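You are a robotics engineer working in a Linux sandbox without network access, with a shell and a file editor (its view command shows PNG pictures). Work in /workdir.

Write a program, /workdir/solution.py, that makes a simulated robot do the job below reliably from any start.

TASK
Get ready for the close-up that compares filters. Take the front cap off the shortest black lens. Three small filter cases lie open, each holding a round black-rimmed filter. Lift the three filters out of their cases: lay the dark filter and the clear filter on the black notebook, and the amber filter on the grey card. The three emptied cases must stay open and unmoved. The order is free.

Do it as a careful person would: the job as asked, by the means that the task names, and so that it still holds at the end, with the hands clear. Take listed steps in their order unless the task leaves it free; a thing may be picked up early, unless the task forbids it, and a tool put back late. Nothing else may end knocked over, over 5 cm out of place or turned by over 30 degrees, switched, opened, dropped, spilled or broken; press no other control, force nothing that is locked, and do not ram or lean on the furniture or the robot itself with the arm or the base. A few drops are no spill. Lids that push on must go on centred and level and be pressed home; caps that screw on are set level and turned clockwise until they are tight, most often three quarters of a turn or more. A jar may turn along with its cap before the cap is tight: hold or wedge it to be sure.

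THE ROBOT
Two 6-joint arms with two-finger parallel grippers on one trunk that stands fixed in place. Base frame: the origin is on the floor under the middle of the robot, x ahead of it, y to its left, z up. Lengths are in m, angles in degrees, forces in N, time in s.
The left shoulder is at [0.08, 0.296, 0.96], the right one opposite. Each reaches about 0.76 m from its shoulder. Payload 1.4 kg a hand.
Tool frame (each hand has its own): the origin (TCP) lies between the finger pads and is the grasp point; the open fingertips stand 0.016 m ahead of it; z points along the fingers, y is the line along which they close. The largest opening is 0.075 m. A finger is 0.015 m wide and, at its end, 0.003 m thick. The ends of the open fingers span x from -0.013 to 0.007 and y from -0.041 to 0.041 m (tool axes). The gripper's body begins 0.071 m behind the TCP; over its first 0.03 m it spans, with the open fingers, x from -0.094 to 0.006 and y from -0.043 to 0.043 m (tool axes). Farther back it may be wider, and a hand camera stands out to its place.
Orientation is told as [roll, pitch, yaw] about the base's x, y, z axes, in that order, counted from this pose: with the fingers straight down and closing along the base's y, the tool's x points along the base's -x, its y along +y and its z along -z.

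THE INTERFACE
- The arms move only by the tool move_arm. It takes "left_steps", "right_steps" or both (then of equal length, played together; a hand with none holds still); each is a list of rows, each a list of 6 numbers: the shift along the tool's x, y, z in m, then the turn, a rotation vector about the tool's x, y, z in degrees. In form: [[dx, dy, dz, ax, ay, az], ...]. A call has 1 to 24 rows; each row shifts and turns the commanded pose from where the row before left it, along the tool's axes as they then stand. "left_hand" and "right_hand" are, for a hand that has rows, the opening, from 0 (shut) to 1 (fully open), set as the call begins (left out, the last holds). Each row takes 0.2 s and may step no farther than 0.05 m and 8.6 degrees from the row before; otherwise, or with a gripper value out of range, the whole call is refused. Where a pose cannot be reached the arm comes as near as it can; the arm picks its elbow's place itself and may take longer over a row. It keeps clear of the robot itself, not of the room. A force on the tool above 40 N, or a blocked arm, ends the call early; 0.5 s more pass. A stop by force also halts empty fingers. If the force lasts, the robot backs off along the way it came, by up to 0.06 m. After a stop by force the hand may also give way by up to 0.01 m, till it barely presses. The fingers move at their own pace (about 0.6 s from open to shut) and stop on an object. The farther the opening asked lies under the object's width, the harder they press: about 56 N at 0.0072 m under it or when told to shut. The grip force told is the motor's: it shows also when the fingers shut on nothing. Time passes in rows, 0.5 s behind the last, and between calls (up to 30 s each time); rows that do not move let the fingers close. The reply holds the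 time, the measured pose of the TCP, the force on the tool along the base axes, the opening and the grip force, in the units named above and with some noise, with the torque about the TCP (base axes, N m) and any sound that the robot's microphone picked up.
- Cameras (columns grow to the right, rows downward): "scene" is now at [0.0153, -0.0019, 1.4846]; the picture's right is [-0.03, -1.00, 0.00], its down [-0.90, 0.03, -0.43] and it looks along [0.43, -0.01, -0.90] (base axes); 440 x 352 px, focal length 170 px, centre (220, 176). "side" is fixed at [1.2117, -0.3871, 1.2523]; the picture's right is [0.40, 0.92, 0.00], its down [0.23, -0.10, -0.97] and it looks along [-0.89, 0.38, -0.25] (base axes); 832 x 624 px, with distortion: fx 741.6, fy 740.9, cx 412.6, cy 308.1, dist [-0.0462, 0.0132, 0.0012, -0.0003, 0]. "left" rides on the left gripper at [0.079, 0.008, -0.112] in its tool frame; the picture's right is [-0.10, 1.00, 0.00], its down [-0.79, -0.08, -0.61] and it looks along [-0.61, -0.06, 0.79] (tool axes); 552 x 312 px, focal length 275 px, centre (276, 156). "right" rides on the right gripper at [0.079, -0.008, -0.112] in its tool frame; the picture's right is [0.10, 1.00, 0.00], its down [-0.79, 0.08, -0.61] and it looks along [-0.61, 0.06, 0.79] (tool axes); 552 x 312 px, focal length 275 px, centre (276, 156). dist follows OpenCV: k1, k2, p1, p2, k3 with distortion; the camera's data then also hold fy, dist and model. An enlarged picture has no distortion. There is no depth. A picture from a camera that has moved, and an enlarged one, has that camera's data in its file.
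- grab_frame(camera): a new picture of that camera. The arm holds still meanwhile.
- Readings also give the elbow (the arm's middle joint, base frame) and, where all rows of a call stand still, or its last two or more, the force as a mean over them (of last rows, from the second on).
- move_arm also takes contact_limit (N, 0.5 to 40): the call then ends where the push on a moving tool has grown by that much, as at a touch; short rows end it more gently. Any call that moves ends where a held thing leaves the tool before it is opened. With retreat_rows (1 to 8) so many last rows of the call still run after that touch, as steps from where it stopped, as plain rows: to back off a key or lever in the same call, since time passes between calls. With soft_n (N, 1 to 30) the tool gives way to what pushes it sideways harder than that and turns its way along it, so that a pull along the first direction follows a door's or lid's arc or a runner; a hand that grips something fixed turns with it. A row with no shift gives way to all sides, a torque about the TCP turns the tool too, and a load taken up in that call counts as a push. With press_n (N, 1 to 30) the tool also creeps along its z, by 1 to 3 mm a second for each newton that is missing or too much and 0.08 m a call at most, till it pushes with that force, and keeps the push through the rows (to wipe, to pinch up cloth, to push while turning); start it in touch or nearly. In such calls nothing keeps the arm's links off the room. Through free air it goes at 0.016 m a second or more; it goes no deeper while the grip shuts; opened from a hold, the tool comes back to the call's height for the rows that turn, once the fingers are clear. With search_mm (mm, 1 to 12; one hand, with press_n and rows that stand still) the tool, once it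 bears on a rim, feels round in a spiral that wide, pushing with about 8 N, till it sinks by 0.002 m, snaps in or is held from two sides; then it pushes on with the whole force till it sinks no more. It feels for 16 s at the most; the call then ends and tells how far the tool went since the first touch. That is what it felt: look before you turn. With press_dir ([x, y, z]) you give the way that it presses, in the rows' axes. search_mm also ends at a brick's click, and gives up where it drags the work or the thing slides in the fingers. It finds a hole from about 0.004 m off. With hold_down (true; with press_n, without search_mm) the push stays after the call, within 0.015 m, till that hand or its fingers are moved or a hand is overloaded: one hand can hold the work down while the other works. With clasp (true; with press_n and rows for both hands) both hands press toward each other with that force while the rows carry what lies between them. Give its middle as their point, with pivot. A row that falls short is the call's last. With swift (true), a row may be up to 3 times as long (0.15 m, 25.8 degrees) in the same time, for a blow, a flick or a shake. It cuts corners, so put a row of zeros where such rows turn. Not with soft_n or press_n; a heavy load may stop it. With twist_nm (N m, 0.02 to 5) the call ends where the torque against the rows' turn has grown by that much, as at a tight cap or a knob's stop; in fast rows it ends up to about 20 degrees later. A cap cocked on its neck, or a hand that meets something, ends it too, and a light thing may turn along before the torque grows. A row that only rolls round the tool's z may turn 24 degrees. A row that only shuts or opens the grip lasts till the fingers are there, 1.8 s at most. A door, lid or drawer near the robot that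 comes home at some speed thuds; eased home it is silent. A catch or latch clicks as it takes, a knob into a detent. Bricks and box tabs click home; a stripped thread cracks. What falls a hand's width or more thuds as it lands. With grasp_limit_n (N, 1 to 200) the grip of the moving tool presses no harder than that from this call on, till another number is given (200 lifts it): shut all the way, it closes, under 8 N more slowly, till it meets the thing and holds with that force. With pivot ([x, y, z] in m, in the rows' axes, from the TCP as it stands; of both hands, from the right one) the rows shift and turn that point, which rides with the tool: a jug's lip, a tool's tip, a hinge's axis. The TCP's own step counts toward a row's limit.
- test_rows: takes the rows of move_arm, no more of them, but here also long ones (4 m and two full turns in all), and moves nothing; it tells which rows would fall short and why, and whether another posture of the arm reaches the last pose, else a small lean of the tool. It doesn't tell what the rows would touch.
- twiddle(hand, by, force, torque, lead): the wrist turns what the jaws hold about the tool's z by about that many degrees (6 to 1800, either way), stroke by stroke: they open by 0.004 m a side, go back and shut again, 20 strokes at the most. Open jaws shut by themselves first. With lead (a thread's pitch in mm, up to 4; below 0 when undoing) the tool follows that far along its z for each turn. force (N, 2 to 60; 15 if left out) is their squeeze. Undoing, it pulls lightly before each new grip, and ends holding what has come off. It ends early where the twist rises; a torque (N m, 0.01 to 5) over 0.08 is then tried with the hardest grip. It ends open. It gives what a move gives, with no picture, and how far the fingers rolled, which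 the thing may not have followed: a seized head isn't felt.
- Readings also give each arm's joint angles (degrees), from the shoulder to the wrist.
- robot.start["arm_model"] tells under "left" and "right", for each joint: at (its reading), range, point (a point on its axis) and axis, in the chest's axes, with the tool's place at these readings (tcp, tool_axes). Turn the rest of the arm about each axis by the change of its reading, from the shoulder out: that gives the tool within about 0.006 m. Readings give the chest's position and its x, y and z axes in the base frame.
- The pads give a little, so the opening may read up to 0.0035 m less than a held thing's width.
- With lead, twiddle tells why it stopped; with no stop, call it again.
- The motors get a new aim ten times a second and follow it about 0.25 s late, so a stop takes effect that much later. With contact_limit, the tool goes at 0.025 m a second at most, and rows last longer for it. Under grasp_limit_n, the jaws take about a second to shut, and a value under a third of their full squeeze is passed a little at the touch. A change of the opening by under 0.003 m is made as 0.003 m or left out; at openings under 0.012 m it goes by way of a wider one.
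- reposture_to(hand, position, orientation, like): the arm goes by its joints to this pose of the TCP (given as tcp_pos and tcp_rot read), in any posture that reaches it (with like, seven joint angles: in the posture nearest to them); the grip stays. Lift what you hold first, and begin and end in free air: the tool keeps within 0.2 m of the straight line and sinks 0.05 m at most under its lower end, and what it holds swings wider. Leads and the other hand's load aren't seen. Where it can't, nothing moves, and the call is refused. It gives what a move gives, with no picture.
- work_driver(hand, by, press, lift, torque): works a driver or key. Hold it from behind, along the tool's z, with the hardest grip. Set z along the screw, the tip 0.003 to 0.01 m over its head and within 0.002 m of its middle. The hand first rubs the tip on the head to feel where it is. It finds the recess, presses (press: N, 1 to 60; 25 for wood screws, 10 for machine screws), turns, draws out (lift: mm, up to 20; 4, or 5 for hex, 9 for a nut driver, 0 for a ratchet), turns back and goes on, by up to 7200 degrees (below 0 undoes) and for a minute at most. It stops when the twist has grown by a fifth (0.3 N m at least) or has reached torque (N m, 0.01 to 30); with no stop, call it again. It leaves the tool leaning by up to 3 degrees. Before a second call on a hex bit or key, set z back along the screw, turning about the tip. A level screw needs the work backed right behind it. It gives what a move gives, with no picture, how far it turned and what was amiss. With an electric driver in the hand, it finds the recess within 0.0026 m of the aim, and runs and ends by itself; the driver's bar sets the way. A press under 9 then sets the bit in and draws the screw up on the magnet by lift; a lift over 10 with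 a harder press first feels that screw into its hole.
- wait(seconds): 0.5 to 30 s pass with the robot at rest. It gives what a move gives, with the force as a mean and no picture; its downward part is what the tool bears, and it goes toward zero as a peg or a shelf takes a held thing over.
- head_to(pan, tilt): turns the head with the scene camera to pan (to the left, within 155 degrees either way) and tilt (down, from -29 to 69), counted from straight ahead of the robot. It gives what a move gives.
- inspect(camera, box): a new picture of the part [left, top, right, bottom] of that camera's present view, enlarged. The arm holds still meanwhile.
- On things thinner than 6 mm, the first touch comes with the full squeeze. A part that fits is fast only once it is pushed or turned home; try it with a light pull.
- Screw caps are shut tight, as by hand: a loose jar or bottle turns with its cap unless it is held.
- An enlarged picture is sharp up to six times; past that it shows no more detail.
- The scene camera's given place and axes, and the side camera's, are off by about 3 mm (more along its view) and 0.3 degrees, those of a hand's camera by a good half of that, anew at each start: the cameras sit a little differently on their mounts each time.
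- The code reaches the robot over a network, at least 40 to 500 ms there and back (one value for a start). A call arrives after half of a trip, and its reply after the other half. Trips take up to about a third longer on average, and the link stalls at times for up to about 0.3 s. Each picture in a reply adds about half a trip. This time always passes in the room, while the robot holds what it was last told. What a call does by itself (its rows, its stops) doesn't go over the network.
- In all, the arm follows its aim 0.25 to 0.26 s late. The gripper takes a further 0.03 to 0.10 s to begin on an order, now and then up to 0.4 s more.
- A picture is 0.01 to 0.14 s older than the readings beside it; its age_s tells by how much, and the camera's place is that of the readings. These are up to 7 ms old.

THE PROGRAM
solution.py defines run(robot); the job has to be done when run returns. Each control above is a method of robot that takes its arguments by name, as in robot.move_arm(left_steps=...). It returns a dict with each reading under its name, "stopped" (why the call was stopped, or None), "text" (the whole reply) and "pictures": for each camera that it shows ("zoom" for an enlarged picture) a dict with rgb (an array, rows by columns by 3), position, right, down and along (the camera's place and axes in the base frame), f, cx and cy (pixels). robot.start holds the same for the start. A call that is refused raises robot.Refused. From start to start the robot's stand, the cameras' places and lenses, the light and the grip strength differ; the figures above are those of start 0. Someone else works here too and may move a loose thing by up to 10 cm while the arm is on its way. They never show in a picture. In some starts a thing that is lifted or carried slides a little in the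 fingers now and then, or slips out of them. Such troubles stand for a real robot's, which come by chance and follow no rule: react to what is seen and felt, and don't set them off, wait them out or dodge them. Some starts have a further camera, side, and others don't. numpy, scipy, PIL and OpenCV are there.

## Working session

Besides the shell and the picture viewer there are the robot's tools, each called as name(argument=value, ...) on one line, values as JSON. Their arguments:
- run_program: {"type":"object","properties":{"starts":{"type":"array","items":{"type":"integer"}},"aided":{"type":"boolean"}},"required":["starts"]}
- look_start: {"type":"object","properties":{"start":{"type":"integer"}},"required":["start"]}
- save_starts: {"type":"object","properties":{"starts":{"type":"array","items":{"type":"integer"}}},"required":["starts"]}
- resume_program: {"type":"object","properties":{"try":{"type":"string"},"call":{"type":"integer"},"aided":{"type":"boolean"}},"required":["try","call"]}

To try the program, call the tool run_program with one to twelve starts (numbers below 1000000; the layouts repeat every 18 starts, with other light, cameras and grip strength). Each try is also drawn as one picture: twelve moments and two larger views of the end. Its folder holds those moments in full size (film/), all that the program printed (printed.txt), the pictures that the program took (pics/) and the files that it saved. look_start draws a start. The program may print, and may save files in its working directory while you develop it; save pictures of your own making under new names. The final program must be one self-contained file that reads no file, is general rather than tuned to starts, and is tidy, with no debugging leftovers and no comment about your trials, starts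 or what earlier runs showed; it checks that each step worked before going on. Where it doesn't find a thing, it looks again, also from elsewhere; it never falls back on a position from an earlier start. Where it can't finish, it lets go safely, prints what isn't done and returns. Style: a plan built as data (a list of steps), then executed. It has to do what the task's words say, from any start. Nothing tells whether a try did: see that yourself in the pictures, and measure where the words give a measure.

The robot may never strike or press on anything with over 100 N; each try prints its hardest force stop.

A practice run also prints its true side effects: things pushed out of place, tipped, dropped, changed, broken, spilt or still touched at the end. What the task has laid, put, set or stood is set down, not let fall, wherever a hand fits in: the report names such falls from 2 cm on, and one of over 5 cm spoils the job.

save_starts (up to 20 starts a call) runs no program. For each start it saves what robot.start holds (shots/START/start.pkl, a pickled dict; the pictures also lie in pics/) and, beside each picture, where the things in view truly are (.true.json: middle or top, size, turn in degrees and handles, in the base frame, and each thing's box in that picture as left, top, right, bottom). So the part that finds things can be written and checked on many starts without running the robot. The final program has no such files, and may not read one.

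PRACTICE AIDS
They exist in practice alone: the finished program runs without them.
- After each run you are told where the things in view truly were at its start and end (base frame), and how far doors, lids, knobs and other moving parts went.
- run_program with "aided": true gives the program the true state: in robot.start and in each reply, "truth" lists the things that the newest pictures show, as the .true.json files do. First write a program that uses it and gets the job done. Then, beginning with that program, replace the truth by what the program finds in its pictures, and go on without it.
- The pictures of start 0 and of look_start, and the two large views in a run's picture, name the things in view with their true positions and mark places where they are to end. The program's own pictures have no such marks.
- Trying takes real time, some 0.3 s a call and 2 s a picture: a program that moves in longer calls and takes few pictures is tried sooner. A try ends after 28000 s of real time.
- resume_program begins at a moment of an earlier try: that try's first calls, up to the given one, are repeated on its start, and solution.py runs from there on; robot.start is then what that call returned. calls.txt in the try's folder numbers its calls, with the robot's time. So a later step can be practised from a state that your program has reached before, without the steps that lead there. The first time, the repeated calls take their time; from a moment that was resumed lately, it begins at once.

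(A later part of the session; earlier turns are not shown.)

```bash
cd /workdir; cat dev/p3.py
```

```text
# ---------------------------------------------------------------------------- what is where

class Table:
    """Everything found on the table, gathered from one or more maps.

    last_seen tells where each disc has last been, off the lens.
    """

    UNDERSIDE = np.vstack([lathe((radius, 0))[::2, :2] for radius in (1, 5, 10, 15, 21, 27)])
    SLOPES = np.array(sorted(itertools.product(np.linspace(-0.4, 0.4, 41), repeat=2), key=np.linalg.norm))

    def __init__(self, last_seen):
        self.last_seen = last_seen
        self.boards, self.cases, self.discs, self.rims = {}, [], {}, []
        self.lens = self.cap_on_lens = self.bare = None

    def things(self, but=None):
        loose = [disc for name, disc in self.discs.items() if name != but and is_loose(disc)]
        return [*self.boards.values(), *self.cases, *filter(None, [self.lens]), *loose]

    def level(self, points):
        """The height of the boards, of the cases or else of the table at the points."""
        ledges = [(thing.inside(points) > -3 * MM) * thing.shape.ledge for thing in (*self.boards.values(), *self.cases)]
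        return TABLE_HEIGHT + np.max([np.zeros(len(points)), *ledges], 0)

    def lying_at(self, point):
        """A disc as it would lie over that point: in a case, or as low as it can, leaning on an edge if need be."""
        for case in self.cases:
            if apart(case.pos, point) < 10 * MM:
                return Thing(CASED_FILTER, case.pos, case.rot)
        heights = (self.level(point[:2] + self.UNDERSIDE) - self.SLOPES @ self.UNDERSIDE.T).max(1)
        lowest = np.argmax(heights < heights.min() + 0.1 * MM)
        slope = self.SLOPES[lowest]
        return Thing(LOOSE_FILTER, np.r_[point[:2], heights[lowest]], turn([slope[1], -slope[0], 0]))

    def highest(self, points, within, but):
        """The top of the highest thing that comes so near to the points."""
        return max([thing.top for thing in self.things(but) if thing.inside(points).max() > -within],
                   default=TABLE_HEIGHT)

    def add(self, chart):
        if len(self.cases) < len(FILTERS):
            self.cases += [case for case in chart.find_cases()
                           if all(apart(case.pos, other.pos) > 0.05 for other in self.cases)]
        for name in BOARDS:
            board = self.boards.get(name) or chart.find_board(name, [thing.corners for thing in self.things()])
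            if board:
                self.boards[name] = board
        if self.lens is None:
            self.lens = self.cap_on_lens = chart.find_lens([thing.corners for thing in self.things()])
            if self.lens and CAP in self.last_seen:
                self.cap_on_lens = chart.find_perched_cap(self.lens)
        for pixel, contrast in chart.find_rims():
            self.add_rim(chart, pixel, contrast > 0.28)
        if self.bare is None:
            self.bare = chart.bare_spots()
        self.name_discs()

    def add_rim(self, chart, pixel, plain):
        """Note a rim that is new. A faint one counts only while a disc is lacking, and if its outline fits."""
        if not plain and len(self.rims) >= len({*FILTERS, *self.last_seen}):
            return
        if any(depth_in(pixel[None], chart.project(top.corners)) > 10 for top in (self.lens, self.cap_on_lens) if top):
            return
        disc = self.lying_at(chart.point(pixel, DISC_HEIGHT))
        disc = self.lying_at(chart.point(pixel, disc.face[2] - TABLE_HEIGHT - DISC_HEIGHT / 2))
        if all(apart(disc.pos, other.pos) > 32 * MM for other, _ in self.rims) and (plain or chart.shows_filter(disc)):
            ground = chart.colour(pixel, 36, 40) if is_loose(disc) else CASE_FLOOR
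            self.rims.append((disc, disc_kinds(chart.colour(pixel, 3, 20), ground)))

    def name_discs(self):
        """Tell which rim is which disc, by colour and by where each disc was last seen."""
        last_seen = self.last_seen

        def cost(name, rim):
            if rim is None:
                return 2.5 if name in last_seen or name != CAP else 0.0
            disc, kinds = rim
            strayed = apart(disc.pos, last_seen[name]) if name in last_seen else 0.1
            return 1.5 * (name not in kinds) + min(strayed, 0.4) / 0.3

        names = FILTERS + (CAP,)
        best = min(itertools.permutations(self.rims[:5] + [None] * len(names), len(names)),
                   key=lambda rims: sum(map(cost, names, rims)))
        self.discs = {name: rim[0] for name, rim in zip(names, best) if rim}
        if CAP in self.discs:
            self.discs[CAP] = replace(self.discs[CAP], shape=LOOSE_CAP)
        elif self.cap_on_lens:
            self.discs[CAP] = self.cap_on_lens

    def missing(self):
        lacking = [name for name in (*BOARDS, *FILTERS, CAP) if name not in {**self.boards, **self.discs}]
        return lacking + ["a case"] * (len(self.cases) < len(FILTERS)) + ["the lens"] * (self.lens is None)

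    def room(self, point, name, onto):
        """The gap that a disc laid at the point has to other things and to the edge of its board."""
        board = self.boards.get(onto)
        gaps = [thing.inside(point)[0] * (1 if thing is board else -1) for thing in self.things(but=name)]
        return min(gaps, default=0.0) - DISC_RADIUS


def is_loose(disc):
    return disc.shape in (LOOSE_FILTER, LOOSE_CAP)


def is_on_lens(disc):
    return disc.shape in (CAPPED_LENS, PERCHED_CAP)


def charts(rig):
    """Maps of the table from one viewpoint after another: the head first, then the hands."""
    for pan, tilt in ((0, 52), (10, 60)):
        rig.call("head_to", pan=pan, tilt=tilt)
        whole = rig.picture("scene")
        tiles = [block((330, 740), (y - 190, y + 190), (0,)) + UP * TABLE_HEIGHT for y in (-370, 0, 370)]
        chart = TableMap([rig.zoom("scene", whole.box_round(tile)) for tile in tiles], TABLE_HEIGHT)
        yield chart
    for arm in rig.arms:
        with suppress(Trouble):
            arm.move(arm.chain.leaned(hand_rot(0, 22 * DEG), np.array([0.33, arm.sign * 0.22, TRAVEL_HEIGHT + 0.05])))
        view, fingers = rig.picture(arm.side), arm.own_solids()
        arm.park()
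        yield TableMap([chart.align(view)], TABLE_HEIGHT, [view.project(solid) for solid in fingers], chart.known)


def survey(rig, last_seen):
    """Move the arms out of the way and look until everything is found or no viewpoint is left."""
    for arm in rig.arms:
        arm.park()
    table = Table(last_seen)
    for chart in charts(rig):
        table.add(chart)
        dbg("SURVEY", {k[:5]: (d.pos / MM, turn_vector(d.rot)[:2] / DEG) if is_loose(d) else d.pos[:2] / MM for k, d in table.discs.items()}, {k: (d.pos / MM, round(turn_vector(d.rot)[2] / DEG)) for k, d in table.boards.items()}, [np.r_[c.pos[:2] / MM, turn_vector(c.rot)[2] / DEG] for c in table.cases], [k for _, k in table.rims], table.missing())  #DBG
        if not table.missing():
            break
    last_seen.update({name: disc.pos for name, disc in table.discs.items() if not is_on_lens(disc)})
    return table


# ---------------------------------------------------------------------------- choosing how to hold

# Places of TIP ahead of, to the left of and above the face of a disc, or the foot of the lens.
LOOK_FROM = np.array([-35, 0, 45]) * MM
CAP_LOOK_FROM = np.array([-55, 0, 21]) * MM
BARREL_LOOK_FROM = np.array([-80, 0, 58]) * MM
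BARREL_NEAR = np.array([-46, 0, 35]) * MM
BARREL_GRIP = np.array([-19, 0, 35]) * MM
# With the fingers at rest round a disc and leaning by 10, 25 or 55 degrees: how many mm TIP is to be
# ahead of the disc's middle, and how many it then stands above what they rest on.
PAD_PLACES = [-1.0, -0.3, 0.0], [2.6, 2.6, 1.6]
# Two hands fit at the lens only if they lean this far apart; lower down the hand camera forbids it.
CAP_LEAN, BARREL_LEAN, GREATEST_LEAN = 55 * DEG, 58 * DEG, 46 * DEG
# Only in a case's corners do the fingertips pass its walls and get well down the filter's rim.
CASE_DIAGONAL = 48 * DEG


@dataclass
class Hold:
    """Which arm takes a thing, with what lean and heading of the fingers.

    tilt and offset tell how the room shows in the arm's readings there.
    """
    arm: Arm
    lean: float
    heading: float
    tilt: np.ndarray = None
    offset: np.ndarray = None

    @property
    def lay_lean(self):
        return min(self.lean, GREATEST_LEAN)

    def stance(self, thing, place):
        """The hand's pose with TIP at a place by the thing."""
        frame = tilt_of(thing.rot) @ turn(UP * self.heading)
        return frame @ hand_rot(0, self.lean), thing.pos + frame @ place

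    def off_stance(self, thing, place):
        """How far the hand is off that pose: ahead, to the left, above, and in roll."""
        frame = tilt_of(thing.rot) @ turn(UP * self.heading)
        (rot, tip), (now_rot, now_tip) = self.stance(thing, place), self.arm.pose()
        return np.r_[(now_tip - tip) @ frame, turn_vector(now_rot @ rot.T) @ frame[:, 0]]


def lens_gap(table, rot, tip):
    """How near the hand comes to the lens at that pose."""
    if table.lens is None:
        return np.inf
    points = HAND_POINTS @ rot.T + tip - table.lens.pos
    return np.maximum(np.hypot(points[:, 0], points[:, 1]) - LENS_RADIUS, points[:, 2] - CAPPED_LENS.top).min()


def finger_cost(table, disc, frame):
    """How much the disc's surroundings keep fingers that head that way from getting down its rim."""
    if disc.shape is CASED_FILTER:
        skew = np.arccos(abs(frame[:, 1] @ disc.rot[:, 1]))
        return max(abs(skew - CASE_DIAGONAL) - 4 * DEG, 0) / (6 * DEG)
    points = disc.pos + block((-5, 3, 11), (-39, -33, 33, 39), (0,)) @ frame.T
    crowded = any(np.linalg.norm((points - other.pos)[:, :2], axis=1).min() < DISC_RADIUS + 2 * MM
                  for other in table.discs.values() if apart(other.pos, disc.pos) > 20 * MM)
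    return 3 * crowded + max((table.level(points) - points[:, 2]).max(), 0) / (1.5 * MM)


def best_heading(table, arm, lean, disc, bend=LEAST_BEND):
    """The cost and heading of the best way to bring the fingers down round a disc."""
    tip, tilt = disc.pos + UP * disc.shape.ledge, tilt_of(disc.rot)
    outward = np.arctan2(*(tip - arm.chain.points[0])[1::-1])
    options = []
    for heading in outward + np.arange(-70, 71, 5) * DEG:
        gap = lens_gap(table, tilt @ hand_rot(heading, lean), tip)
        if gap > 5 * MM:
            options.append((abs(heading - outward) / (60 * DEG) + max(15 * MM - gap, 0) / (8 * MM)
                            + finger_cost(table, disc, tilt @ turn(UP * heading)), heading))
    for cost, heading in sorted(options)[:10]:
        rot = hand_rot(heading, lean)
        if all(arm.chain.reaches(each, tip + UP * 40 * MM, 12 * DEG, bend) for each in (rot, tilt @ rot)):
            return cost, heading
    return np.inf, outward


def rank_spots(table, arm, lean, spots):
    """The spots at which that arm can lay a disc, each with its cost, the handiest first."""
    costs = [best_heading(table, arm, lean, Thing(LOOSE_FILTER, spot))[0] + apart(spot, spots[0]) / (35 * MM)
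             for spot in spots]
    return [(costs[k], spots[k]) for k in np.argsort(costs) if costs[k] < np.inf]


def choose_hold(rig, table, disc, spots):
    """The handiest way to take the disc that also lets it be laid at one of the spots."""
    best = np.inf, None
    arms = sorted(rig.arms, key=lambda arm: -arm.sign * disc.pos[1])
    for arm, lean in itertools.product(arms, np.arange(8, 45, 4) * DEG):
        cost, heading = best_heading(table, arm, lean, disc, STEADY_BEND)
        cost += lean / (8 * DEG)
        if cost < best[0]:
            cost += min([there for there, _ in rank_spots(table, arm, lean, spots)], default=np.inf)
            best = min(best, (cost, Hold(arm, lean, heading, arm.tilt, arm.offset)), key=lambda pair: pair[0])
    if best[1] is None:
        raise Trouble("no arm reaches both the disc and its place")
    return best[1]


def choose_pair(rig, lens, cap):
    """Holds for the cap and for the barrel, as nearly face to face as the arms reach."""
    def most_inward(arm, lean, places, margin=6 * DEG):
        for heading in -arm.sign * np.arange(90, 0, -3) * DEG:
            hold = Hold(arm, lean, heading, LEVEL, np.zeros(3))
            poses = [hold.stance(lens, place + further * MM * turn(UP * heading)[0])
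                     for place in places for further in (0, 12)]
            if all(arm.chain.reaches(*pose, margin) for pose in poses):
                break
        return hold

    high = UP * (TRAVEL_HEIGHT - TABLE_HEIGHT)
    slack = (18 if cap.shape is PERCHED_CAP else 6) * DEG
    pairs = [(most_inward(one, CAP_LEAN, [high, CAP_LOOK_FROM + UP * lens.shape.top], slack),
              most_inward(other, BARREL_LEAN, [BARREL_GRIP, BARREL_LOOK_FROM, BARREL_LOOK_FROM * (1 - UP) + high]))
             for one, other in itertools.permutations(rig.arms)]
    upper, lower = max(pairs, key=lambda pair: abs(pair[0].heading - pair[1].heading)
                       + 10 * DEG * (pair[0].arm.sign * lens.pos[1] > 0))
    dbg("PAIR", [[round(h.heading / DEG) for h in pair] for pair in pairs])  #DBG
    if abs(upper.heading - lower.heading) < 140 * DEG:
        raise Trouble("the two hands cannot meet at the lens")
    return upper, lower


def spread_out(points, count):
    """The first so many points that keep a distance from each other."""
    chosen = []
    for point in points:
        if all(apart(point, other) > 25 * MM for other in chosen):
            chosen.append(point)
        if len(chosen) == count:
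            break
    return chosen


def table_spots(table, name, near):
    """Bare places for a disc, the nearest first."""
    points = sorted(table.bare, key=lambda point: apart(point, near))
    return spread_out((point for point in points if table.room(point, name, "table") > 20 * MM), 20)


def board_spots(table, step):
    """Free places on the step's board, the wished one first."""
    board = table.boards[step.onto]
    grid = sorted(itertools.product(np.arange(-72, 73, 6) * MM, np.arange(-36, 37, 6) * MM),
                  key=lambda xy: apart(xy, (step.along, 0)))
    points = (board.pos + board.rot @ [x, y, board.shape.top] for x, y in grid)
    return spread_out((point for point in points if table.room(point, step.disc, step.onto) > 16 * MM), 6)


# ---------------------------------------------------------------------------- taking and laying

def locate(view, fingers, guess, reach, tilt_spread):
    """The support for a thing within reach of the guess, and that thing at its best fitting pose."""
    on_black = is_loose(guess) or guess.shape is PERCHED_CAP
    outline = Outline(view, view.edge_image(guess.pos, on_black), guess.shape, guess.pos, fingers)
    spread = [10 * MM] * 3 + [tilt_spread] * 2 + [6 * DEG if guess.shape is CASED_FILTER else 1e-5]
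    rot, pos, support = outline.search(guess.rot, guess.pos, spread, reach)
    dbg("  sight", "LC"[not is_loose(guess)], pos / MM, turn_vector(rot) / DEG, round(support, 2))  #DBG
    SIGHTS.append((len(LOG), view.eye, outline.points(rot, pos)[0] @ rot.T + pos, (guess.pos, guess.rot), is_loose(guess), pos, rot, support))  #DBG
    return support, Thing(guess.shape, pos, rot)


def sight(arm, guess, reach, tilt_spread):
    """Where the hand camera sees a thing that is within reach of the guess, in the arm's readings."""
    sides = (reach + 3 * MM) * np.vstack([LEVEL[:2], -LEVEL[:2]])
    view, fingers = arm.look_at(np.vstack([guess.corners + side for side in sides])), arm.own_solids()
    support, seen = locate(view, fingers, guess, reach, tilt_spread)
    if guess.shape is CASED_FILTER and reach >= 10 * MM:
        askew = Thing(LOOSE_FILTER, guess.pos + guess.rot[:, 2] * guess.shape.ledge, guess.rot)
        askew_support, askew = locate(view, fingers, askew, max(reach, 18 * MM), 10 * DEG)
        if askew_support > support + 0.05:
            support, seen = askew_support, askew
    if support < seen.shape.least_support:
        raise Trouble("the hand camera does not find it where it was")
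    return seen


def approach(hold, thing, place):
    """Bring the open hand over everything else to a place by the thing, and find the thing from there."""
    arm, guess = hold.arm, Thing(thing.shape, thing.pos + hold.offset, hold.tilt @ thing.rot)
    rot, tip = hold.stance(guess, place)
    arm.grip(FULL_OPENING)
    arm.move(arm.chain.leaned(rot, np.r_[tip[:2], max(tip[2], TRAVEL_HEIGHT)]), arm.chain.leaned(rot, tip))
    return sight(arm, guess, 25 * MM, (10 if is_loose(thing) else 3.5) * DEG)


def ease_elbow(table, hold, disc, seen):
    """Lean further if the disc, as the arm finds it, would take too straight an elbow."""
    above = UP * (seen.shape.ledge + 40 * MM)
    while hold.lean < GREATEST_LEAN and not hold.arm.chain.reaches(*hold.stance(seen, above), 10 * DEG, STEADY_BEND):
        further = replace(hold, lean=hold.lean + 2 * DEG)
        if lens_gap(table, *further.stance(disc, UP * disc.shape.ledge)) < 5 * MM:
            break
        hold.lean = further.lean
        dbg("  lean", round(hold.lean / DEG))  #DBG


def settle(hold, seen, place, tolerance):
    """Steer by the hand camera until the hand stands at a place by the thing."""
    for tries in range(7):
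        hold.arm.sink_to(*hold.stance(seen, place + UP * (8 * MM if tries == 0 else 0)))
        seen = sight(hold.arm, seen, 6 * MM, 1.5 * DEG)
        off = hold.off_stance(seen, place)
        dbg(" hover", off / [MM, MM, MM, DEG])  #DBG
        if (abs(off) < np.array(tolerance) * (1 + tries / 8)).all():
            return seen
    raise Trouble("the hand does not settle by it")


def close_on(hold, seen, force):
    """Lower the fingers to the ledge round the disc and shut them. Returns the disc as it was last seen.

    A cap perched on the lens may have no ledge beside it, and a miss leaves its distance unknown.
    """
    arm, drift, perched = hold.arm, np.zeros(3), seen.shape is PERCHED_CAP
    ahead, above = (np.interp(hold.lean / DEG, [10, 25, 55], values) * MM for values in PAD_PLACES)
    for narrowest in np.array([57.5, 57.5, 57, 55.5]) * MM:
        shape, play = seen.shape, seen.shape.opening / 2 - DISC_RADIUS
        rest, hover = np.array([ahead, 0, shape.ledge + above]), np.array([ahead, 0, shape.top + 8 * MM])
        arm.grip(shape.opening, BARREL_FORCE)
        seen = settle(hold, seen, hover - drift, [2 * MM, 0.4 * (play + MM), 4 * MM, 0.7 * DEG])
        arm.touch_down(hold.stance(seen, rest)[1], seen.rot[:, 2], (-0.7 if perched else 1.5) * MM)
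        dbg(" rest", hold.off_stance(seen, rest) / [MM, MM, MM, DEG])  #DBG
        with suppress(Trouble):
            seen = sight(arm, seen, 3 * MM, 0.7 * DEG)
        off = hold.off_stance(seen, rest)
        dbg(" seen", off / [MM, MM, MM, DEG])  #DBG
        if abs(off[0]) < 4 * MM and off[2] + abs(off[3]) * DISC_RADIUS < (shape.top - shape.ledge + MM) / 2:
            arm.grip(DISC_GRIP, force)
            state(arm, " shut")  #DBG
            if arm.holds_disc() and arm.width > narrowest:
                return seen
        drift[:2] += np.clip(off[:2] / 2, -1.5 * MM, 1.5 * MM)
        arm.let_go()
        if perched:
            break
        arm.grip(FULL_OPENING)
        seen = sight(arm, seen, 10 * MM, 1.5 * DEG)
    raise Trouble("the fingers do not close on its rim")


def take(table, hold, disc):
    """Grip the disc by its rim. Returns the height of TIP over the disc's underside."""
    arm = hold.arm
    look_from, force = (CAP_LOOK_FROM, CAP_FORCE) if is_on_lens(disc) else (LOOK_FROM, GRIP_FORCE)
    if disc.shape is PERCHED_CAP:
        lens = approach(hold, Thing(BARREL, table.lens.pos), look_from + UP * CAPPED_LENS.top)
        hold.tilt = lens.rot
        seen = sight(arm, Thing(PERCHED_CAP, lens.pos + lens.rot @ (disc.pos - table.lens.pos), lens.rot),
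                     8 * MM, 7 * DEG)
    else:
        seen = approach(hold, disc, look_from + UP * disc.shape.top)
    ease_elbow(table, hold, disc, seen)
    seen = close_on(hold, seen, force)
    hold.offset = seen.face - disc.face
    if seen.shape in (CASED_FILTER, CAPPED_LENS):
        hold.tilt = tilt_of(seen.rot)
    if seen.shape is CASED_FILTER:
        arm.tilt, arm.offset = hold.tilt, hold.offset * UP
    return (arm.tip - seen.face) @ seen.rot[:, 2] + DISC_HEIGHT


def grip_barrel(hold, lens):
    """Grip the lens from the side. It is nearly as wide as the jaws, so they stop short of its middle."""
    arm = hold.arm
    seen = approach(hold, Thing(BARREL, lens.pos), BARREL_LOOK_FROM)
    seen = settle(hold, seen, BARREL_NEAR, [5 * MM, 2.5 * MM, 5 * MM, 1.5 * DEG])
    for short in np.array([17, 8, 0, 0, 0, 0]) * MM:
        arm.shift(hold.stance(seen, BARREL_GRIP - [short, 0, 0])[1] - arm.tip, pace=5 * MM)
        seen = sight(arm, seen, 4 * MM, 0.7 * DEG)
        off = hold.off_stance(seen, BARREL_GRIP)
        dbg(" in", off / [MM, MM, MM, DEG])  #DBG
        if (abs(off[:3]) < np.array([2.5, 2, 5]) * MM).all():
            break
    arm.relax()
    arm.grip(0, BARREL_FORCE)
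    state(arm, " barrel")  #DBG
    if arm.width < 64 * MM or arm.read("finger_force") < 3:
        raise Trouble("the fingers do not close on the barrel")


def pull_off(cap, barrel, lens):
    """The cap clings harder than the lens weighs: hold the lens down and pull ever more firmly."""
    lifter, holder = cap.arm, barrel.arm
    try:
        grip_barrel(barrel, lens)
        (cap_rot, cap_tip), (barrel_rot, barrel_tip) = lifter.pose(), holder.pose()
        for force in np.arange(2, 14, 1.5):
            holder.push(barrel_rot, barrel_tip, -UP * (force + 1))
            lifter.push(cap_rot, cap_tip + UP * min(force * 2 * MM, 12 * MM), UP * force)
            state(lifter, f" pull {force} {(lifter.tip - cap_tip) / MM} {(holder.tip - barrel_tip) / MM}")  #DBG
            if (lifter.tip - cap_tip - np.maximum(holder.tip - barrel_tip, 0))[2] > 12 * MM:
                return
        lifter.move((cap_rot, cap_tip))
        raise Trouble("it does not come off")
    finally:
        if "side" in lifter.rig.robot.start["pictures"]: lifter.rig.zoom("side", lifter.rig.picture("side").box_round(lens.pos + block((-100, 100), (-130, 130), (0, 200))))  #DBG
        holder.relax()
        holder.grip(FULL_OPENING)
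        holder.shift(turn(UP * barrel.heading) @ [-60 * MM, 0, 15 * MM], pace=20 * MM)
        holder.park()


def carry(table, hold, name, grip_height, spot):
    """Bring the held disc to just over the spot, no higher than the things on the way demand."""
    arm = hold.arm
    _, heading = best_heading(table, arm, hold.lay_lean, Thing(LOOSE_FILTER, spot))
    way = np.linspace(arm.tip - hold.offset, spot, 30)
    height = table.highest(way, DISC_RADIUS + 12 * MM, name) + 14 * MM + grip_height + hold.offset[2]
    for _ in range(3):
        if arm.tip[2] < height - 2 * MM:
            arm.shift(UP * (height - arm.tip[2] + 4 * MM), pace=8 * MM)
            state(arm, " up")  #DBG
    if not arm.holds_disc():
        raise Trouble("it slipped out of the fingers")
    tip = arm.aim[1]
    over = arm.chain.leaned(hold.tilt @ hand_rot(heading, hold.lay_lean), np.r_[(spot + hold.offset)[:2], tip[2]])
    arm.move((hold.tilt @ hand_rot(hold.heading, hold.lean), tip), over, pace=18 * MM)
    hold.heading, hold.lean = heading, hold.lay_lean
    state(arm, " over")  #DBG
    if not arm.holds_disc():
        raise Trouble("it slipped out of the fingers")


def set_down(table, hold, name, grip_height):
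    """Lower the held disc until something bears it."""
    arm = hold.arm
    floor = table.highest(arm.tip - hold.offset, DISC_RADIUS, name) + hold.offset[2] + grip_height
    arm.touch_down(np.r_[arm.tip[:2], floor], UP, 35 * MM)


def is_on_board(hold, grip_height):
    """Whether the hand camera sees hardly any wood round the disc that it has set down."""
    arm = hold.arm
    view = arm.corrected(arm.rig.picture(arm.side))
    around, disc = (points @ hold.tilt.T + arm.tip - UP * grip_height
                    for points in (lathe((35, 0), (38, 0), (41, 0)), lathe((33, 0), (33, 8))))
    pixels = view.project(around)
    visible = view.margin(pixels) > 2
    for solid in arm.own_solids() + [disc]:
        visible &= depth_in(pixels, view.project(solid)) < -1
    wood = is_wood(sample(cv2.GaussianBlur(against_wood(view.rgb), (0, 0), 1.0), pixels))[visible]
    dbg(" ground", wood.sum(), "of", len(wood))  #DBG
    SIGHTS.append((len(LOG), view.eye, around[visible], None, True, around[0], LEVEL, 0))  #DBG
    return wood.sum() <= 0.25 * len(wood)


def lay(table, hold, name, grip_height, places):
    """Lay the held disc at the first of the places that is still there."""
    for spot, onto in places:
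        carry(table, hold, name, grip_height, spot)
        set_down(table, hold, name, grip_height)
        if onto not in BOARDS or is_on_board(hold, grip_height):
            break
    hold.arm.let_go()


def fetch(rig, table, step):
    """Take the step's disc and lay it in its place, or on the bare table if that place has gone."""
    disc, last_seen = table.discs[step.disc], table.last_seen
    spare = table_spots(table, step.disc, disc.pos)
    wished = board_spots(table, step) if step.onto in BOARDS else spare
    if is_on_lens(disc):
        hold, barrel = choose_pair(rig, table.lens, disc)
    else:
        hold, barrel = choose_hold(rig, table, disc, wished), None
    arm, grip_height = hold.arm, 0.0
    places = [(spot, step.onto) for _, spot in rank_spots(table, arm, hold.lay_lean, wished)[:1]]
    if not places:
        raise Trouble("there is no place for it within reach")
    places += [(spot, "table") for _, spot in rank_spots(table, arm, hold.lay_lean, spare)
               if apart(spot, places[0][0]) > 50 * MM][:1]
    dbg("FETCH", step.disc, arm.side, round(hold.lean / DEG), round(hold.heading / DEG), places[0][0] / MM)  #DBG
    try:
        grip_height = take(table, hold, disc)
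        if barrel and apart(disc.pos, table.lens.pos) < 6 * MM:
            pull_off(hold, barrel, table.lens)
        last_seen[step.disc] = disc.pos
        lay(table, hold, step.disc, grip_height, places)
    finally:
        here = arm.tip - hold.offset
        if step.disc in last_seen and apart(here, disc.pos) > 20 * MM and grip_height:
            last_seen[step.disc] = here
        if arm.holds_disc():
            with suppress(Trouble):
                set_down(table, hold, step.disc, grip_height)
            arm.let_go()


# ---------------------------------------------------------------------------- the plan

@dataclass
class Step:
    """Lay a disc on a board, so far along it from its middle, or on the bare table."""
    disc: str
    onto: str
    along: float = 0.0


PLAN = [Step(CAP, "table"),
        Step(AMBER, "grey card"),
        Step(CLEAR, "notebook", 32 * MM),
        Step(DARK, "notebook", -50 * MM)]
TRIES = 4


def is_in_view(table, step):
    return step.disc in table.discs and (step.onto == "table" or step.onto in table.boards)


def is_in_place(table, step):
    if not is_in_view(table, step):
        return False
    disc = table.discs[step.disc]
    if step.onto in BOARDS:
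        return is_loose(disc) and table.room(disc.pos, step.disc, step.onto) > -2 * MM
    return is_loose(disc) and all(apart(disc.pos, other.pos) > 2 * DISC_RADIUS
                                  for other in table.discs.values() if other is not disc)


def is_done(table, step):
    """Whether the disc is in its place and leaves room for those that are still to join it."""
    return is_in_place(table, step) and all(is_in_place(table, other) or board_spots(table, other)
                                            for other in PLAN if other.onto == step.onto)


def work(rig):
    table = survey(rig, {})
    for step in PLAN * 2:
        for _ in range(TRIES):
            if is_done(table, step) or not is_in_view(table, step):
                break
            try:
                fetch(rig, table, step)
            except Trouble as trouble:
                print(f"{step.disc}: {trouble}")
                dbg("TROUBLE", trouble)  #DBG
            table = survey(rig, table.last_seen)
    for step in PLAN:
        if not is_in_place(table, step):
            print(f"Not done: the {step.disc} is not seen lying on the {step.onto}.")


def run(robot):
    rig = Rig(robot)
    try:
        work(rig)
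    except Trouble as trouble:
        print(f"Not done: {trouble}")
    finally:  #DBG
        dump()  #DBG
```

run_program(starts=[2,3,7])

```text
start 2: the program ran to its end; ended at 544 s after 340 calls; force stops 0; side effects: none; picture: runs/037_start2/film.png
truly, at the start (base frame, m): standard prime lens middle [0.53, -0.12, 0.936], turned -90.0 degrees; 58mm neutral density filter middle [0.561, 0.36, 0.907], turned 115.0 degrees; notebook middle [0.54, 0.1, 0.906], turned -90.0 degrees; 58mm UV filter middle [0.56, 0.26, 0.907], turned 55.0 degrees; 58mm warming filter middle [0.56, -0.22, 0.907], turned 115.0 degrees; plastic grey card middle [0.54, -0.34, 0.901], turned -90.0 degrees; 58mm UV filter case middle [0.56, 0.26, 0.904], turned 90.0 degrees; 58mm neutral density filter case middle [0.56, 0.36, 0.904], turned 90.0 degrees; 58mm warming filter case middle [0.56, -0.22, 0.904], turned 90.0 degrees; standard prime rear cap middle [0.53, -0.12, 0.907], turned -90.0 degrees; standard lens focus ring middle [0.53, -0.12, 0.949], turned to 0.0 degrees (shut 0.0, open 110.0); standard prime front cap middle [0.53, -0.12, 0.965], turned -90.0 degrees; 58mm UV filter case lid middle [0.639, 0.26, 0.905], turned to 175.0 degrees (shut 0.0, open 175.0); 58mm neutral density filter case lid middle [0.639, 0.36, 0.905], turned to 175.0 degrees (shut 0.0, open 175.0); 58mm warming filter case lid middle [0.639, -0.22, 0.905], turned to 175.0 degrees (shut 0.0, open 175.0)
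truly, at the end (base frame, m): standard prime lens middle [0.531, -0.121, 0.936], turned -91.0 degrees; 58mm neutral density filter middle [0.561, 0.36, 0.907], turned 115.0 degrees; notebook middle [0.54, 0.1, 0.906], turned -90.0 degrees; 58mm UV filter middle [0.56, 0.26, 0.907], turned 55.0 degrees; 58mm warming filter middle [0.56, -0.22, 0.907], turned 115.0 degrees; plastic grey card middle [0.54, -0.34, 0.901], turned -90.0 degrees; 58mm neutral density filter case middle [0.56, 0.36, 0.904], turned 90.0 degrees; 58mm UV filter case middle [0.56, 0.26, 0.904], turned 90.0 degrees; 58mm neutral density filter case lid middle [0.639, 0.36, 0.905], turned to 175.0 degrees (shut 0.0, open 175.0)
truly, parts that move: standard lens focus ring turns from 0 (shut) to 110 (open) degrees: 0 at the start, 0 to 1.2 on the way, 1.1 at the end; 58mm UV filter case lid turns from 0 (shut) to 175 (open) degrees: 175 at the start, 175 to 175 on the way, 175 at the end; 58mm neutral density filter case lid turns from 0 (shut) to 175 (open) degrees: 175 at the start, 175 to 175 on the way, 175 at the end; 58mm warming filter case lid turns from 0 (shut) to 175 (open) degrees: 175 at the start, 175 to 175 on the way, 175 at the end; 77mm polarizing filter case lid turns from 0 (shut) to 175 (open) degrees: -0 at the start, -0 to -0 on the way, -0 at the end; 77mm polarizer ring turns from 0 (shut) to 360 (open) degrees: -0 at the start, -0 to -0 on the way, -0 at the end; standard prime focus switch slides from 0 (shut) to 4 (open) mm: 0 at the start, 0 to 0 on the way, 0 at the end
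cap at [0.0 0.0]
GOT IT; leaving at [ 1.1 -0.9] height 16
cap at [-2.0  0.0]
GOT IT; leaving at [-5.1  0.2] height 20
cap at [-3.0 -1.0]
the fingers do not close on its rim
cap at [-3.0  2.0]
the hand camera does not find it where it was
cap at [-3.0  1.0]
the hand camera does not find it where it was
cap at [-3.0  2.0]
the hand camera does not find it where it was
cap at [-2.0  2.0]
GOT IT; leaving at [-6.9 -4.7] height 25
cap at [-12.0  -6.0]
the right arm stopped: stopped in row 2 (right hand): the held thing left the tool; the commanded pose is now the measured one
cap at [-6.0 -3.0]
the hand camera does not find it where it was
cap at [-6.0 -2.0]
the hand camera does not find it where it was
done False

start 3: the program ran to its end; ended at 495 s after 305 calls; force stops 0; side effects: none; picture: runs/037_start3/film.png
truly, at the start (base frame, m): standard prime lens middle [0.48, -0.12, 0.936], turned -90.0 degrees; 58mm neutral density filter middle [0.511, 0.36, 0.907], turned 115.0 degrees; notebook middle [0.49, 0.1, 0.906], turned -90.0 degrees; 58mm UV filter middle [0.51, 0.26, 0.907], turned 55.0 degrees; 58mm warming filter middle [0.51, -0.22, 0.907], turned 115.0 degrees; plastic grey card middle [0.49, -0.34, 0.901], turned -90.0 degrees; 58mm UV filter case middle [0.51, 0.26, 0.904], turned 90.0 degrees; 58mm warming filter case middle [0.51, -0.22, 0.904], turned 90.0 degrees; standard prime rear cap middle [0.48, -0.12, 0.907], turned -90.0 degrees; standard lens focus ring middle [0.48, -0.12, 0.949], turned to 0.0 degrees (shut 0.0, open 110.0); standard prime front cap middle [0.48, -0.12, 0.965], turned -90.0 degrees; 58mm neutral density filter case middle [0.51, 0.36, 0.904], turned 90.0 degrees; 58mm UV filter case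 lid middle [0.589, 0.26, 0.905], turned to 175.0 degrees (shut 0.0, open 175.0); 58mm warming filter case lid middle [0.589, -0.22, 0.905], turned to 175.0 degrees (shut 0.0, open 175.0); 58mm neutral density filter case lid middle [0.589, 0.36, 0.905], turned to 175.0 degrees (shut 0.0, open 175.0)
truly, at the end (base frame, m): standard prime lens middle [0.482, -0.119, 0.936], turned -92.0 degrees; 58mm neutral density filter middle [0.511, 0.36, 0.907], turned 115.0 degrees; notebook middle [0.49, 0.102, 0.906], turned -90.0 degrees; 58mm UV filter middle [0.51, 0.26, 0.907], turned 55.0 degrees; 58mm warming filter middle [0.51, -0.22, 0.907], turned 115.0 degrees; plastic grey card middle [0.49, -0.34, 0.901], turned -90.0 degrees; 58mm neutral density filter case middle [0.51, 0.36, 0.904], turned 90.0 degrees; 58mm UV filter case middle [0.51, 0.26, 0.904], turned 90.0 degrees; 58mm neutral density filter case lid middle [0.589, 0.36, 0.905], turned to 175.0 degrees (shut 0.0, open 175.0); 58mm warming filter case middle [0.51, -0.22, 0.904], turned 90.0 degrees; 58mm UV filter case lid middle [0.589, 0.26, 0.905], turned to 175.0 degrees (shut 0.0, open 175.0)
truly, parts that move: standard lens focus ring turns from 0 (shut) to 110 (open) degrees: 0 at the start, 0 to 0.1 on the way, 0 at the end; 58mm UV filter case lid turns from 0 (shut) to 175 (open) degrees: 175 at the start, 175 to 175 on the way, 175 at the end; 58mm warming filter case lid turns from 0 (shut) to 175 (open) degrees: 175 at the start, 175 to 175 on the way, 175 at the end; 58mm neutral density filter case lid turns from 0 (shut) to 175 (open) degrees: 175 at the start, 175 to 175 on the way, 175 at the end; 77mm polarizing filter case lid turns from 0 (shut) to 175 (open) degrees: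 -0 at the start, -0 to -0 on the way, -0 at the end; 77mm polarizer ring turns from 0 (shut) to 360 (open) degrees: -0 at the start, -0 to -0 on the way, -0 at the end; standard prime focus switch slides from 0 (shut) to 4 (open) mm: 0 at the start, 0 to 0 on the way, 0 at the end
cap at [0.0 0.0]
GOT IT; leaving at [ 3.1 -1.8] height 15
cap at [-2.0 -1.0]
GOT IT; leaving at [ 2.3 -4.8] height 19
cap at [-2.0  0.0]
GOT IT; leaving at [-6.7 -3.0] height 20
cap at [-3.0 -2.0]
GOT IT; leaving at [  8.9 -10.5] height 24
cap at [  7.0 -10.0]
GOT IT; leaving at [-12.7   6.2] height 13
cap at [-9.5  7.0]
done True

start 7: the program ran to its end; ended at 727 s after 424 calls; force stops 0; side effects: none; picture: runs/037_start7/film.png
truly, at the start (base frame, m): standard prime lens middle [0.48, -0.17, 0.936], turned -90.0 degrees; 58mm neutral density filter middle [0.511, 0.31, 0.907], turned 115.0 degrees; notebook middle [0.49, 0.05, 0.906], turned -90.0 degrees; 58mm UV filter middle [0.51, 0.21, 0.907], turned 55.0 degrees; 58mm warming filter middle [0.51, -0.27, 0.907], turned 115.0 degrees; plastic grey card middle [0.49, -0.39, 0.901], turned -90.0 degrees; standard prime rear cap middle [0.48, -0.17, 0.907], turned -90.0 degrees; standard lens focus ring middle [0.48, -0.17, 0.949], turned to 0.0 degrees (shut 0.0, open 110.0); 58mm warming filter case middle [0.51, -0.27, 0.904], turned 90.0 degrees; standard prime front cap middle [0.48, -0.17, 0.965], turned -90.0 degrees; 58mm UV filter case middle [0.51, 0.21, 0.904], turned 90.0 degrees; 58mm neutral density filter case middle [0.51, 0.31, 0.904], turned 90.0 degrees; 58mm warming filter case lid middle [0.589, -0.27, 0.905], turned to 175.0 degrees (shut 0.0, open 175.0); 58mm UV filter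 case lid middle [0.589, 0.21, 0.905], turned to 175.0 degrees (shut 0.0, open 175.0); 58mm neutral density filter case lid middle [0.589, 0.31, 0.905], turned to 175.0 degrees (shut 0.0, open 175.0)
truly, at the end (base frame, m): standard prime lens middle [0.479, -0.169, 0.936], turned -90.0 degrees; 58mm neutral density filter middle [0.511, 0.31, 0.907], turned 115.0 degrees; notebook middle [0.49, 0.05, 0.906], turned -90.0 degrees; 58mm UV filter middle [0.51, 0.21, 0.907], turned 55.0 degrees; 58mm warming filter middle [0.51, -0.27, 0.907], turned 115.0 degrees; plastic grey card middle [0.49, -0.39, 0.901], turned -90.0 degrees; 58mm neutral density filter case middle [0.51, 0.31, 0.904], turned 90.0 degrees; 58mm warming filter case middle [0.51, -0.27, 0.904], turned 90.0 degrees; 58mm neutral density filter case lid middle [0.589, 0.31, 0.905], turned to 175.0 degrees (shut 0.0, open 175.0); standard lens focus ring middle [0.479, -0.169, 0.949], turned to 0.9 degrees (shut 0.0, open 110.0); 58mm UV filter case middle [0.51, 0.21, 0.904], turned 90.0 degrees; standard prime rear cap middle [0.479, -0.169, 0.907], turned -90.0 degrees; 58mm warming filter case lid middle [0.589, -0.27, 0.905], turned to 175.0 degrees (shut 0.0, open 175.0)
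truly, parts that move: standard lens focus ring turns from 0 (shut) to 110 (open) degrees: 0 at the start, 0 to 1 on the way, 0.9 at the end; 58mm warming filter case lid turns from 0 (shut) to 175 (open) degrees: 175 at the start, 175 to 175 on the way, 175 at the end; 58mm UV filter case lid turns from 0 (shut) to 175 (open) degrees: 175 at the start, 175 to 175 on the way, 175 at the end; 58mm neutral density filter case lid turns from 0 (shut) to 175 (open) degrees: 175 at the start, 175 to 175 on the way, 175 at the end; 77mm polarizing filter case lid turns from 0 (shut) to 175 (open) degrees: -0 at the start, -0 to -0 on the way, -0 at the end; 77mm polarizer ring turns from 0 (shut) to 360 (open) degrees: -0 at the start, -0 to -0 on the way, -0 at the end; standard prime focus switch slides from 0 (shut) to 4 (open) mm: 0 at the start, 0 to 0 on the way, 0 at the end
cap at [0.0 0.0]
GOT IT; leaving at [ 3.2 -1.3] height 18
cap at [-1.0  0.0]
GOT IT; leaving at [2.4 3.2] height 23
cap at [-2.0  6.0]
the fingers do not close on its rim
cap at [-2.0  6.0]
the fingers do not close on its rim
cap at [-2.0  5.0]
GOT IT; leaving at [2.6 4.6] height 19
cap at [-1.0  2.0]
the hand camera does not find it where it was
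cap at [-1.0  2.0]
the fingers do not close on its rim
cap at [-1.0  2.0]
GOT IT; leaving at [-10.0  -5.0] height 20
cap at [-9.0 -4.0]
GOT IT; leaving at [ 15.1 -14.2] height 20
cap at [ 14.0 -13.0]
done True
```

```bash
cd /workdir; grep -v "down\|fingers \|refine\|  case\|board\|  rim\|  lens" runs/037_start2/dbg.txt | cut -c1-190 | head -150
```

```text
[9] SURVEY {'dark ': array([559.1, 362.1]), 'clear': array([558.7, 261.3]), 'amber': array([ 557.9, -215.3]), 'front': array([ 529.0, -116.5])} {'notebook': (array([542.4,  99.9, 900.0]), 0)
[9] PAIR [[-72, 81], [84, -87]]
[9] FETCH front cap right 55 84 [540.0 -30.0 900.0]
[13]   sight C [ 529.8 -119.8  895.9] [-2.4  2.3  0.0] 0.67
[16]   sight C [ 532.7 -122.2  897.4] [-2.7  2.4 -0.0] 0.66
[16]  hover [0.8 1.5 1.0 0.8]
[18]   sight C [ 533.2 -122.8  897.1] [-2.4  2.3  0.0] 0.65
[18]  hover [ 0.8  1.3 -4.3  0.4]
[20]   sight C [ 533.6 -124.0  897.2] [-2.5  2.3 -0.0] 0.66
[20]  hover [ 1.7  1.2 -1.7 -0.1]
[22]   sight C [ 533.1 -123.8  897.0] [-2.7  2.4 -0.0] 0.65
[22]  hover [-0.7  0.4  0.7 -0.1]
[30]  rest [-0.1 -2.1 -0.1 -0.7]
[31]   sight C [ 533.8 -123.5  896.7] [-2.5  2.3 -0.0] 0.65
[31]  seen [-0.3 -1.6  0.1 -0.6]
[32]  shut w 0.0592 11.8 tip [ 537.2 -121.0  962.5] lag [ 0.3  0.5 -2.5] F [-0.9, 0.8, 0.7]
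[36]   sight C [ 529.3 -124.0  909.1] [-4.8  1.2 -0.0] 0.66
[38]   sight C [ 527.6 -127.1  908.0] [-5.2  1.7  0.0] 0.6
[38]  hover [ 1.3 -0.3 27.6  1.9]
[40]   sight C [ 527.9 -127.8  907.8] [-5.6  1.5  0.0] 0.54
[40]  hover [0.2 0.8 5.6 0.4]
[42]   sight C [ 527.0 -128.6  908.3] [-5.7  1.5  0.0] 0.57
[42]  in [-18.7   1.6   1.7   0.8]
[44]   sight C [ 526.4 -129.3  908.1] [-5.7  1.5  0.0] 0.6
[44]  in [-13.5   3.3  -0.7   0.8]
[46]   sight C [ 526.5 -129.3  908.2] [-5.6  1.4 -0.0] 0.59
[46]  in [ 0.1 -2.3 -1.7  0.5]
[48]   sight C [ 526.4 -129.0  908.3] [-5.7  1.5 -0.0] 0.6
[48]  in [ 1.6 -0.6 -1.7  0.6]
[50]  barrel w 0.0707 32.3 tip [ 527.7 -108.0  940.6] lag [1.9 0.4 0.9] F [4.6, -1.6, 2.6]
[52]  pull 2.0 [ 3.8  2.0 10.3] [ 0.0  0.6 -1.4] w 0.0592 12.7 tip [ 541.2 -119.3  972.9] lag [ 1.7 -1.6 -4.2] F [-3.8, 0.8, -2.9]
[54]  pull 3.5 [ 4.0  4.3 16.5] [-0.3  0.2 -2.2] w 0.0592 12.2 tip [ 541.4 -117.0  979.0] lag [ 0.4 -1.9 -9.4] F [7.4, -0.1, 2.0]
[64] LEAVE [ 1.1 -0.9  0.0]
[74]   letters 0.273
[74]   faint [611.4  52.5 913.0] 0.29
[74]   faint [605.5 149.7 913.0] 0.33
[74]   faint [564.7 -81.5 900.0] 0.36
[74]   faint [455.8 149.7 913.0] 0.33
[74]   faint [ 405.7 -341.9  900.0] 0.34
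[74]   faint [ 356.0 -425.4  900.0] 0.32
[74]   faint [ 417.6 -113.3  900.0] 0.38
[74] SURVEY {'dark ': array([559.2, 362.1]), 'clear': array([558.7, 261.3]), 'amber': array([ 557.9, -215.3]), 'front': array([ 528.9, -117.4])} {'notebook': (array([542.4,  99.9, 900.0]), 0
[74] PAIR [[-69, 81], [78, -87]]
[74] FETCH front cap right 55 78 [490.0 -40.0 900.0]
[78]   sight C [ 531.1 -117.8  897.4] [1.2 1.3 0.0] 0.74
[79]   sight C [ 532.6 -118.2  955.7] [-1.5  2.4 -0.0] 0.75
[82]   sight C [ 535.7 -121.2  957.0] [-1.7  2.5 -0.0] 0.76
[82]  hover [5.1 4.4 3.3 0.5]
[84]   sight C [ 536.1 -122.8  956.9] [-1.7  2.5 -0.0] 0.73
[84]  hover [ 1.8  1.0  2.2 -0.1]
[89]  rest [ 1.8  0.9 -0.9 -0.1]
[90]   sight C [ 536.7 -121.3  956.5] [-1.8  2.5 -0.0] 0.77
[90]  seen [ 0.2  1.2 -0.5 -0.1]
[91]  shut w 0.0592 14.1 tip [ 536.5 -120.8  960.0] lag [ 0.9 -0.6 -3.9] F [0.4, 0.9, 0.1]
[95]   sight C [ 528.6 -127.6  908.1] [-4.0  0.9 -0.0] 0.68
[97]   sight C [ 527.2 -127.2  908.3] [-5.1  1.5  0.0] 0.6
[97]  hover [ 6.5  1.3 21.8  2.3]
[99]   sight C [ 529.0 -126.1  908.1] [-5.4  1.3 -0.0] 0.59
[99]  hover [ 3.4 -3.8  0.8 -0.1]
[101]   sight C [ 529.4 -125.9  908.4] [-5.5  1.3 -0.0] 0.6
[101]  hover [-0.8 -1.4  0.5 -0.2]
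[103]   sight C [ 526.1 -130.0  908.0] [-5.0  1.4  0.0] 0.42
[103]  in [-23.5   6.8   5.6   0.7]
[105]   sight C [ 526.1 -128.5  908.2] [-5.3  1.4  0.0] 0.6
[105]  in [-5.8 -0.0  2.2  0.7]
[107]   sight C [ 526.0 -129.0  908.1] [-5.4  1.4  0.0] 0.61
[107]  in [-2.9 -0.5 -0.4  0.6]
[109]   sight C [ 525.9 -128.8  908.3] [-5.3  1.5  0.0] 0.62
[109]  in [ 1.3  1.3 -0.6  0.8]
[111]  barrel w 0.0701 31.2 tip [ 527.3 -107.6  941.7] lag [0.2 0.3 0.8] F [0.1, 0.9, 0.1]
[113]  pull 2.0 [ 4.3  1.4 10.2] [-0.2  0.8 -1.2] w 0.0592 13.8 tip [ 541.4 -119.5  971.2] lag [ 1.2 -2.2 -4.8] F [-2.1, -0.8, -1.9]
[115]  pull 3.5 [ 5.9  3.7 16.6] [-0.3  1.2 -2.0] w 0.0592 14.3 tip [ 543.0 -117.2  977.5] lag [  0.6  -2.4 -10.3] F [10.0, -0.3, 2.3]
[125] LEAVE [-5.1  0.2  0.0]
[135]   letters 0.255
[135]   faint [611.4  52.5 913.0] 0.28
[135]   faint [605.5 149.7 913.0] 0.34
[135]   faint [568.7 -89.5 900.0] 0.33
[135]   faint [455.8 149.7 913.0] 0.32
[135]   faint [ 405.7 -345.9  900.0] 0.34
[135]   faint [ 356.0 -425.4  900.0] 0.31
[135]   faint [ 417.6 -113.3  900.0] 0.37
[135] SURVEY {'dark ': array([559.2, 362.0]), 'clear': array([558.7, 261.6]), 'amber': array([ 557.9, -215.3]), 'front': array([ 526.0, -118.4])} {'notebook': (array([542.4,  99.9, 900.0]), 
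[135] PAIR [[-69, 81], [78, -87]]
[135] FETCH front cap right 55 78 [460.0 -60.0 900.0]
[139]   sight C [ 531.3 -119.1  897.2] [ 0.4  1.4 -0.0] 0.7
[140]   sight C [ 528.7 -125.0  956.1] [-1.2  8.8 -0.0] 0.64
[143]   sight C [ 532.7 -125.0  959.7] [-3.0  9.9 -0.2] 0.71
[143]  hover [-0.2  3.2 -1.9  0.4]
[145]   sight C [ 533.0 -126.8  961.3] [-3.7  9.3 -0.2] 0.6
[145]  hover [1.8 3.5 2.6 0.3]
[147]   sight C [ 534.3 -126.8  961.5] [-3.6  9.6 -0.2] 0.66
[147]  hover [-0.8  1.9 -4.8  0.4]
[149]   sight C [ 534.5 -127.2  962.6] [-3.6  9.3 -0.2] 0.5
[149]  hover [ 0.4 -0.3  8.8 -1.5]
[151]   sight C [ 536.4 -126.6  962.9] [-3.4  9.5 -0.2] 0.68
[151]  hover [ 0.3  1.0 -5.5  0.4]
[154]  rest [ 1.2 -0.5 -1.5  0.3]
[155]   sight C [ 534.0 -128.2  962.4] [-3.4  9.1 -0.2] 0.3
[155]  seen [ 1.2 -0.5 -1.5  0.3]
[156]  shut w 0.053 0.1 tip [ 537.2 -124.1  966.0] lag [0.2 0.1 1.1] F [-3.2, -0.4, -0.9]
[166]   letters 0.24
[166]   faint [611.4  52.5 913.0] 0.29
[166]   faint [605.5 149.7 913.0] 0.35
[166]   faint [564.7 -83.5 900.0] 0.34
[166]   faint [ 403.7 -349.9  900.0] 0.39
[166]   faint [455.8 149.7 913.0] 0.35
[166]   faint [ 417.6 -113.3  900.0] 0.4
[166]   faint [ 356.0 -425.4  900.0] 0.32
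[166] SURVEY {'dark ': array([559.2, 361.9]), 'clear': array([558.7, 262.0]), 'amber': array([ 558.0, -215.4]), 'front': array([ 525.9, -115.3])} {'notebook': (array([542.4,  99.9, 900.0]), 
[166] PAIR [[-69, 81], [78, -87]]
[166] FETCH front cap right 55 78 [500.0 -30.0 900.0]
[170]   sight C [ 531.0 -118.8  897.6] [0.9 1.4 0.0] 0.75
[171]   sight C [ 527.8 -115.5  957.1] [-11.8  10.4  -0.2] 0.6
[173] SHORT 11 None
[174]   sight C [ 515.7 -117.3  953.3] [-12.2  10.1  -0.3] 0.28
[174] TROUBLE the hand camera does not find it where it was
[181]   letters 0.246
[181]   faint [611.4  52.5 913.0] 0.29
[181]   faint [609.4 147.8 913.0] 0.33
[181]   faint [564.7 -83.5 900.0] 0.34
[181]   faint [ 405.7 -335.9  900.0] 0.36
[181]   faint [450.0 149.7 913.0] 0.33
[181]   faint [ 356.0 -425.4  900.0] 0.3
[181]   faint [448.0  48.6 913.0] 0.32
[181] SURVEY {'dark ': array([559.2, 361.8]), 'clear': array([558.7, 261.6]), 'amber': array([ 557.9, -215.3]), 'front': array([ 525.9, -116.2])} {'notebook': (array([542.4,  99.9, 900.0]), 
[181] PAIR [[-69, 81], [78, -87]]
[181] FETCH front cap right 55 78 [530.0 -30.0 900.0]
[185]   sight C [ 530.2 -119.3  896.8] [0.1 2.3 0.0] 0.76
[186]   sight C [ 527.2 -124.9  957.5] [-2.7 10.2 -0.1] 0.74
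[189]   sight C [ 532.7 -127.3  962.2] [-3.2 10.4 -0.1] 0.64
[189]  hover [ 2.8  5.8 -2.0  1.0]
[191]   sight C [ 536.9 -129.0  966.6] [-3.3  9.7 -0.1] 0.63
[191]  hover [ 2.3  4.1  3.1 -1.0]
[192] SHORT 14 None
[193]   sight C [ 541.0 -129.4  966.2] [-2.6 10.0 -0.1] 0.22
[193] TROUBLE the hand camera does not find it where it was
[200]   letters 0.242
[200]   faint [611.4  52.5 913.0] 0.3
[200]   faint [605.5 149.7 913.0] 0.32
[200]   faint [564.7 -83.5 900.0] 0.32
[200]   faint [450.0 149.7 913.0] 0.35
[200]   faint [ 403.7 -341.9  900.0] 0.4
[200]   faint [ 356.0 -433.3  900.0] 0.32
[200]   faint [448.0  52.5 913.0] 0.3
[200] SURVEY {'dark ': array([559.2, 362.1]), 'clear': array([558.6, 261.6]), 'amber': array([ 557.9, -215.4]), 'front': array([ 525.9, -115.2])} {'notebook': (array([542.4,  99.9, 900.0]), 
[200] PAIR [[-69, 81], [78, -87]]
[200] FETCH front cap right 55 78 [500.0 -30.0 900.0]
[204]   sight C [ 530.0 -118.8  896.5] [ 0.4  2.4 -0.0] 0.75
[205]   sight C [ 527.8 -120.4  954.8] [ 0.4 11.0 -0.0] 0.67
[208]   sight C [ 532.2 -125.5  961.5] [-2.7 10.6 -0.3] 0.7
```

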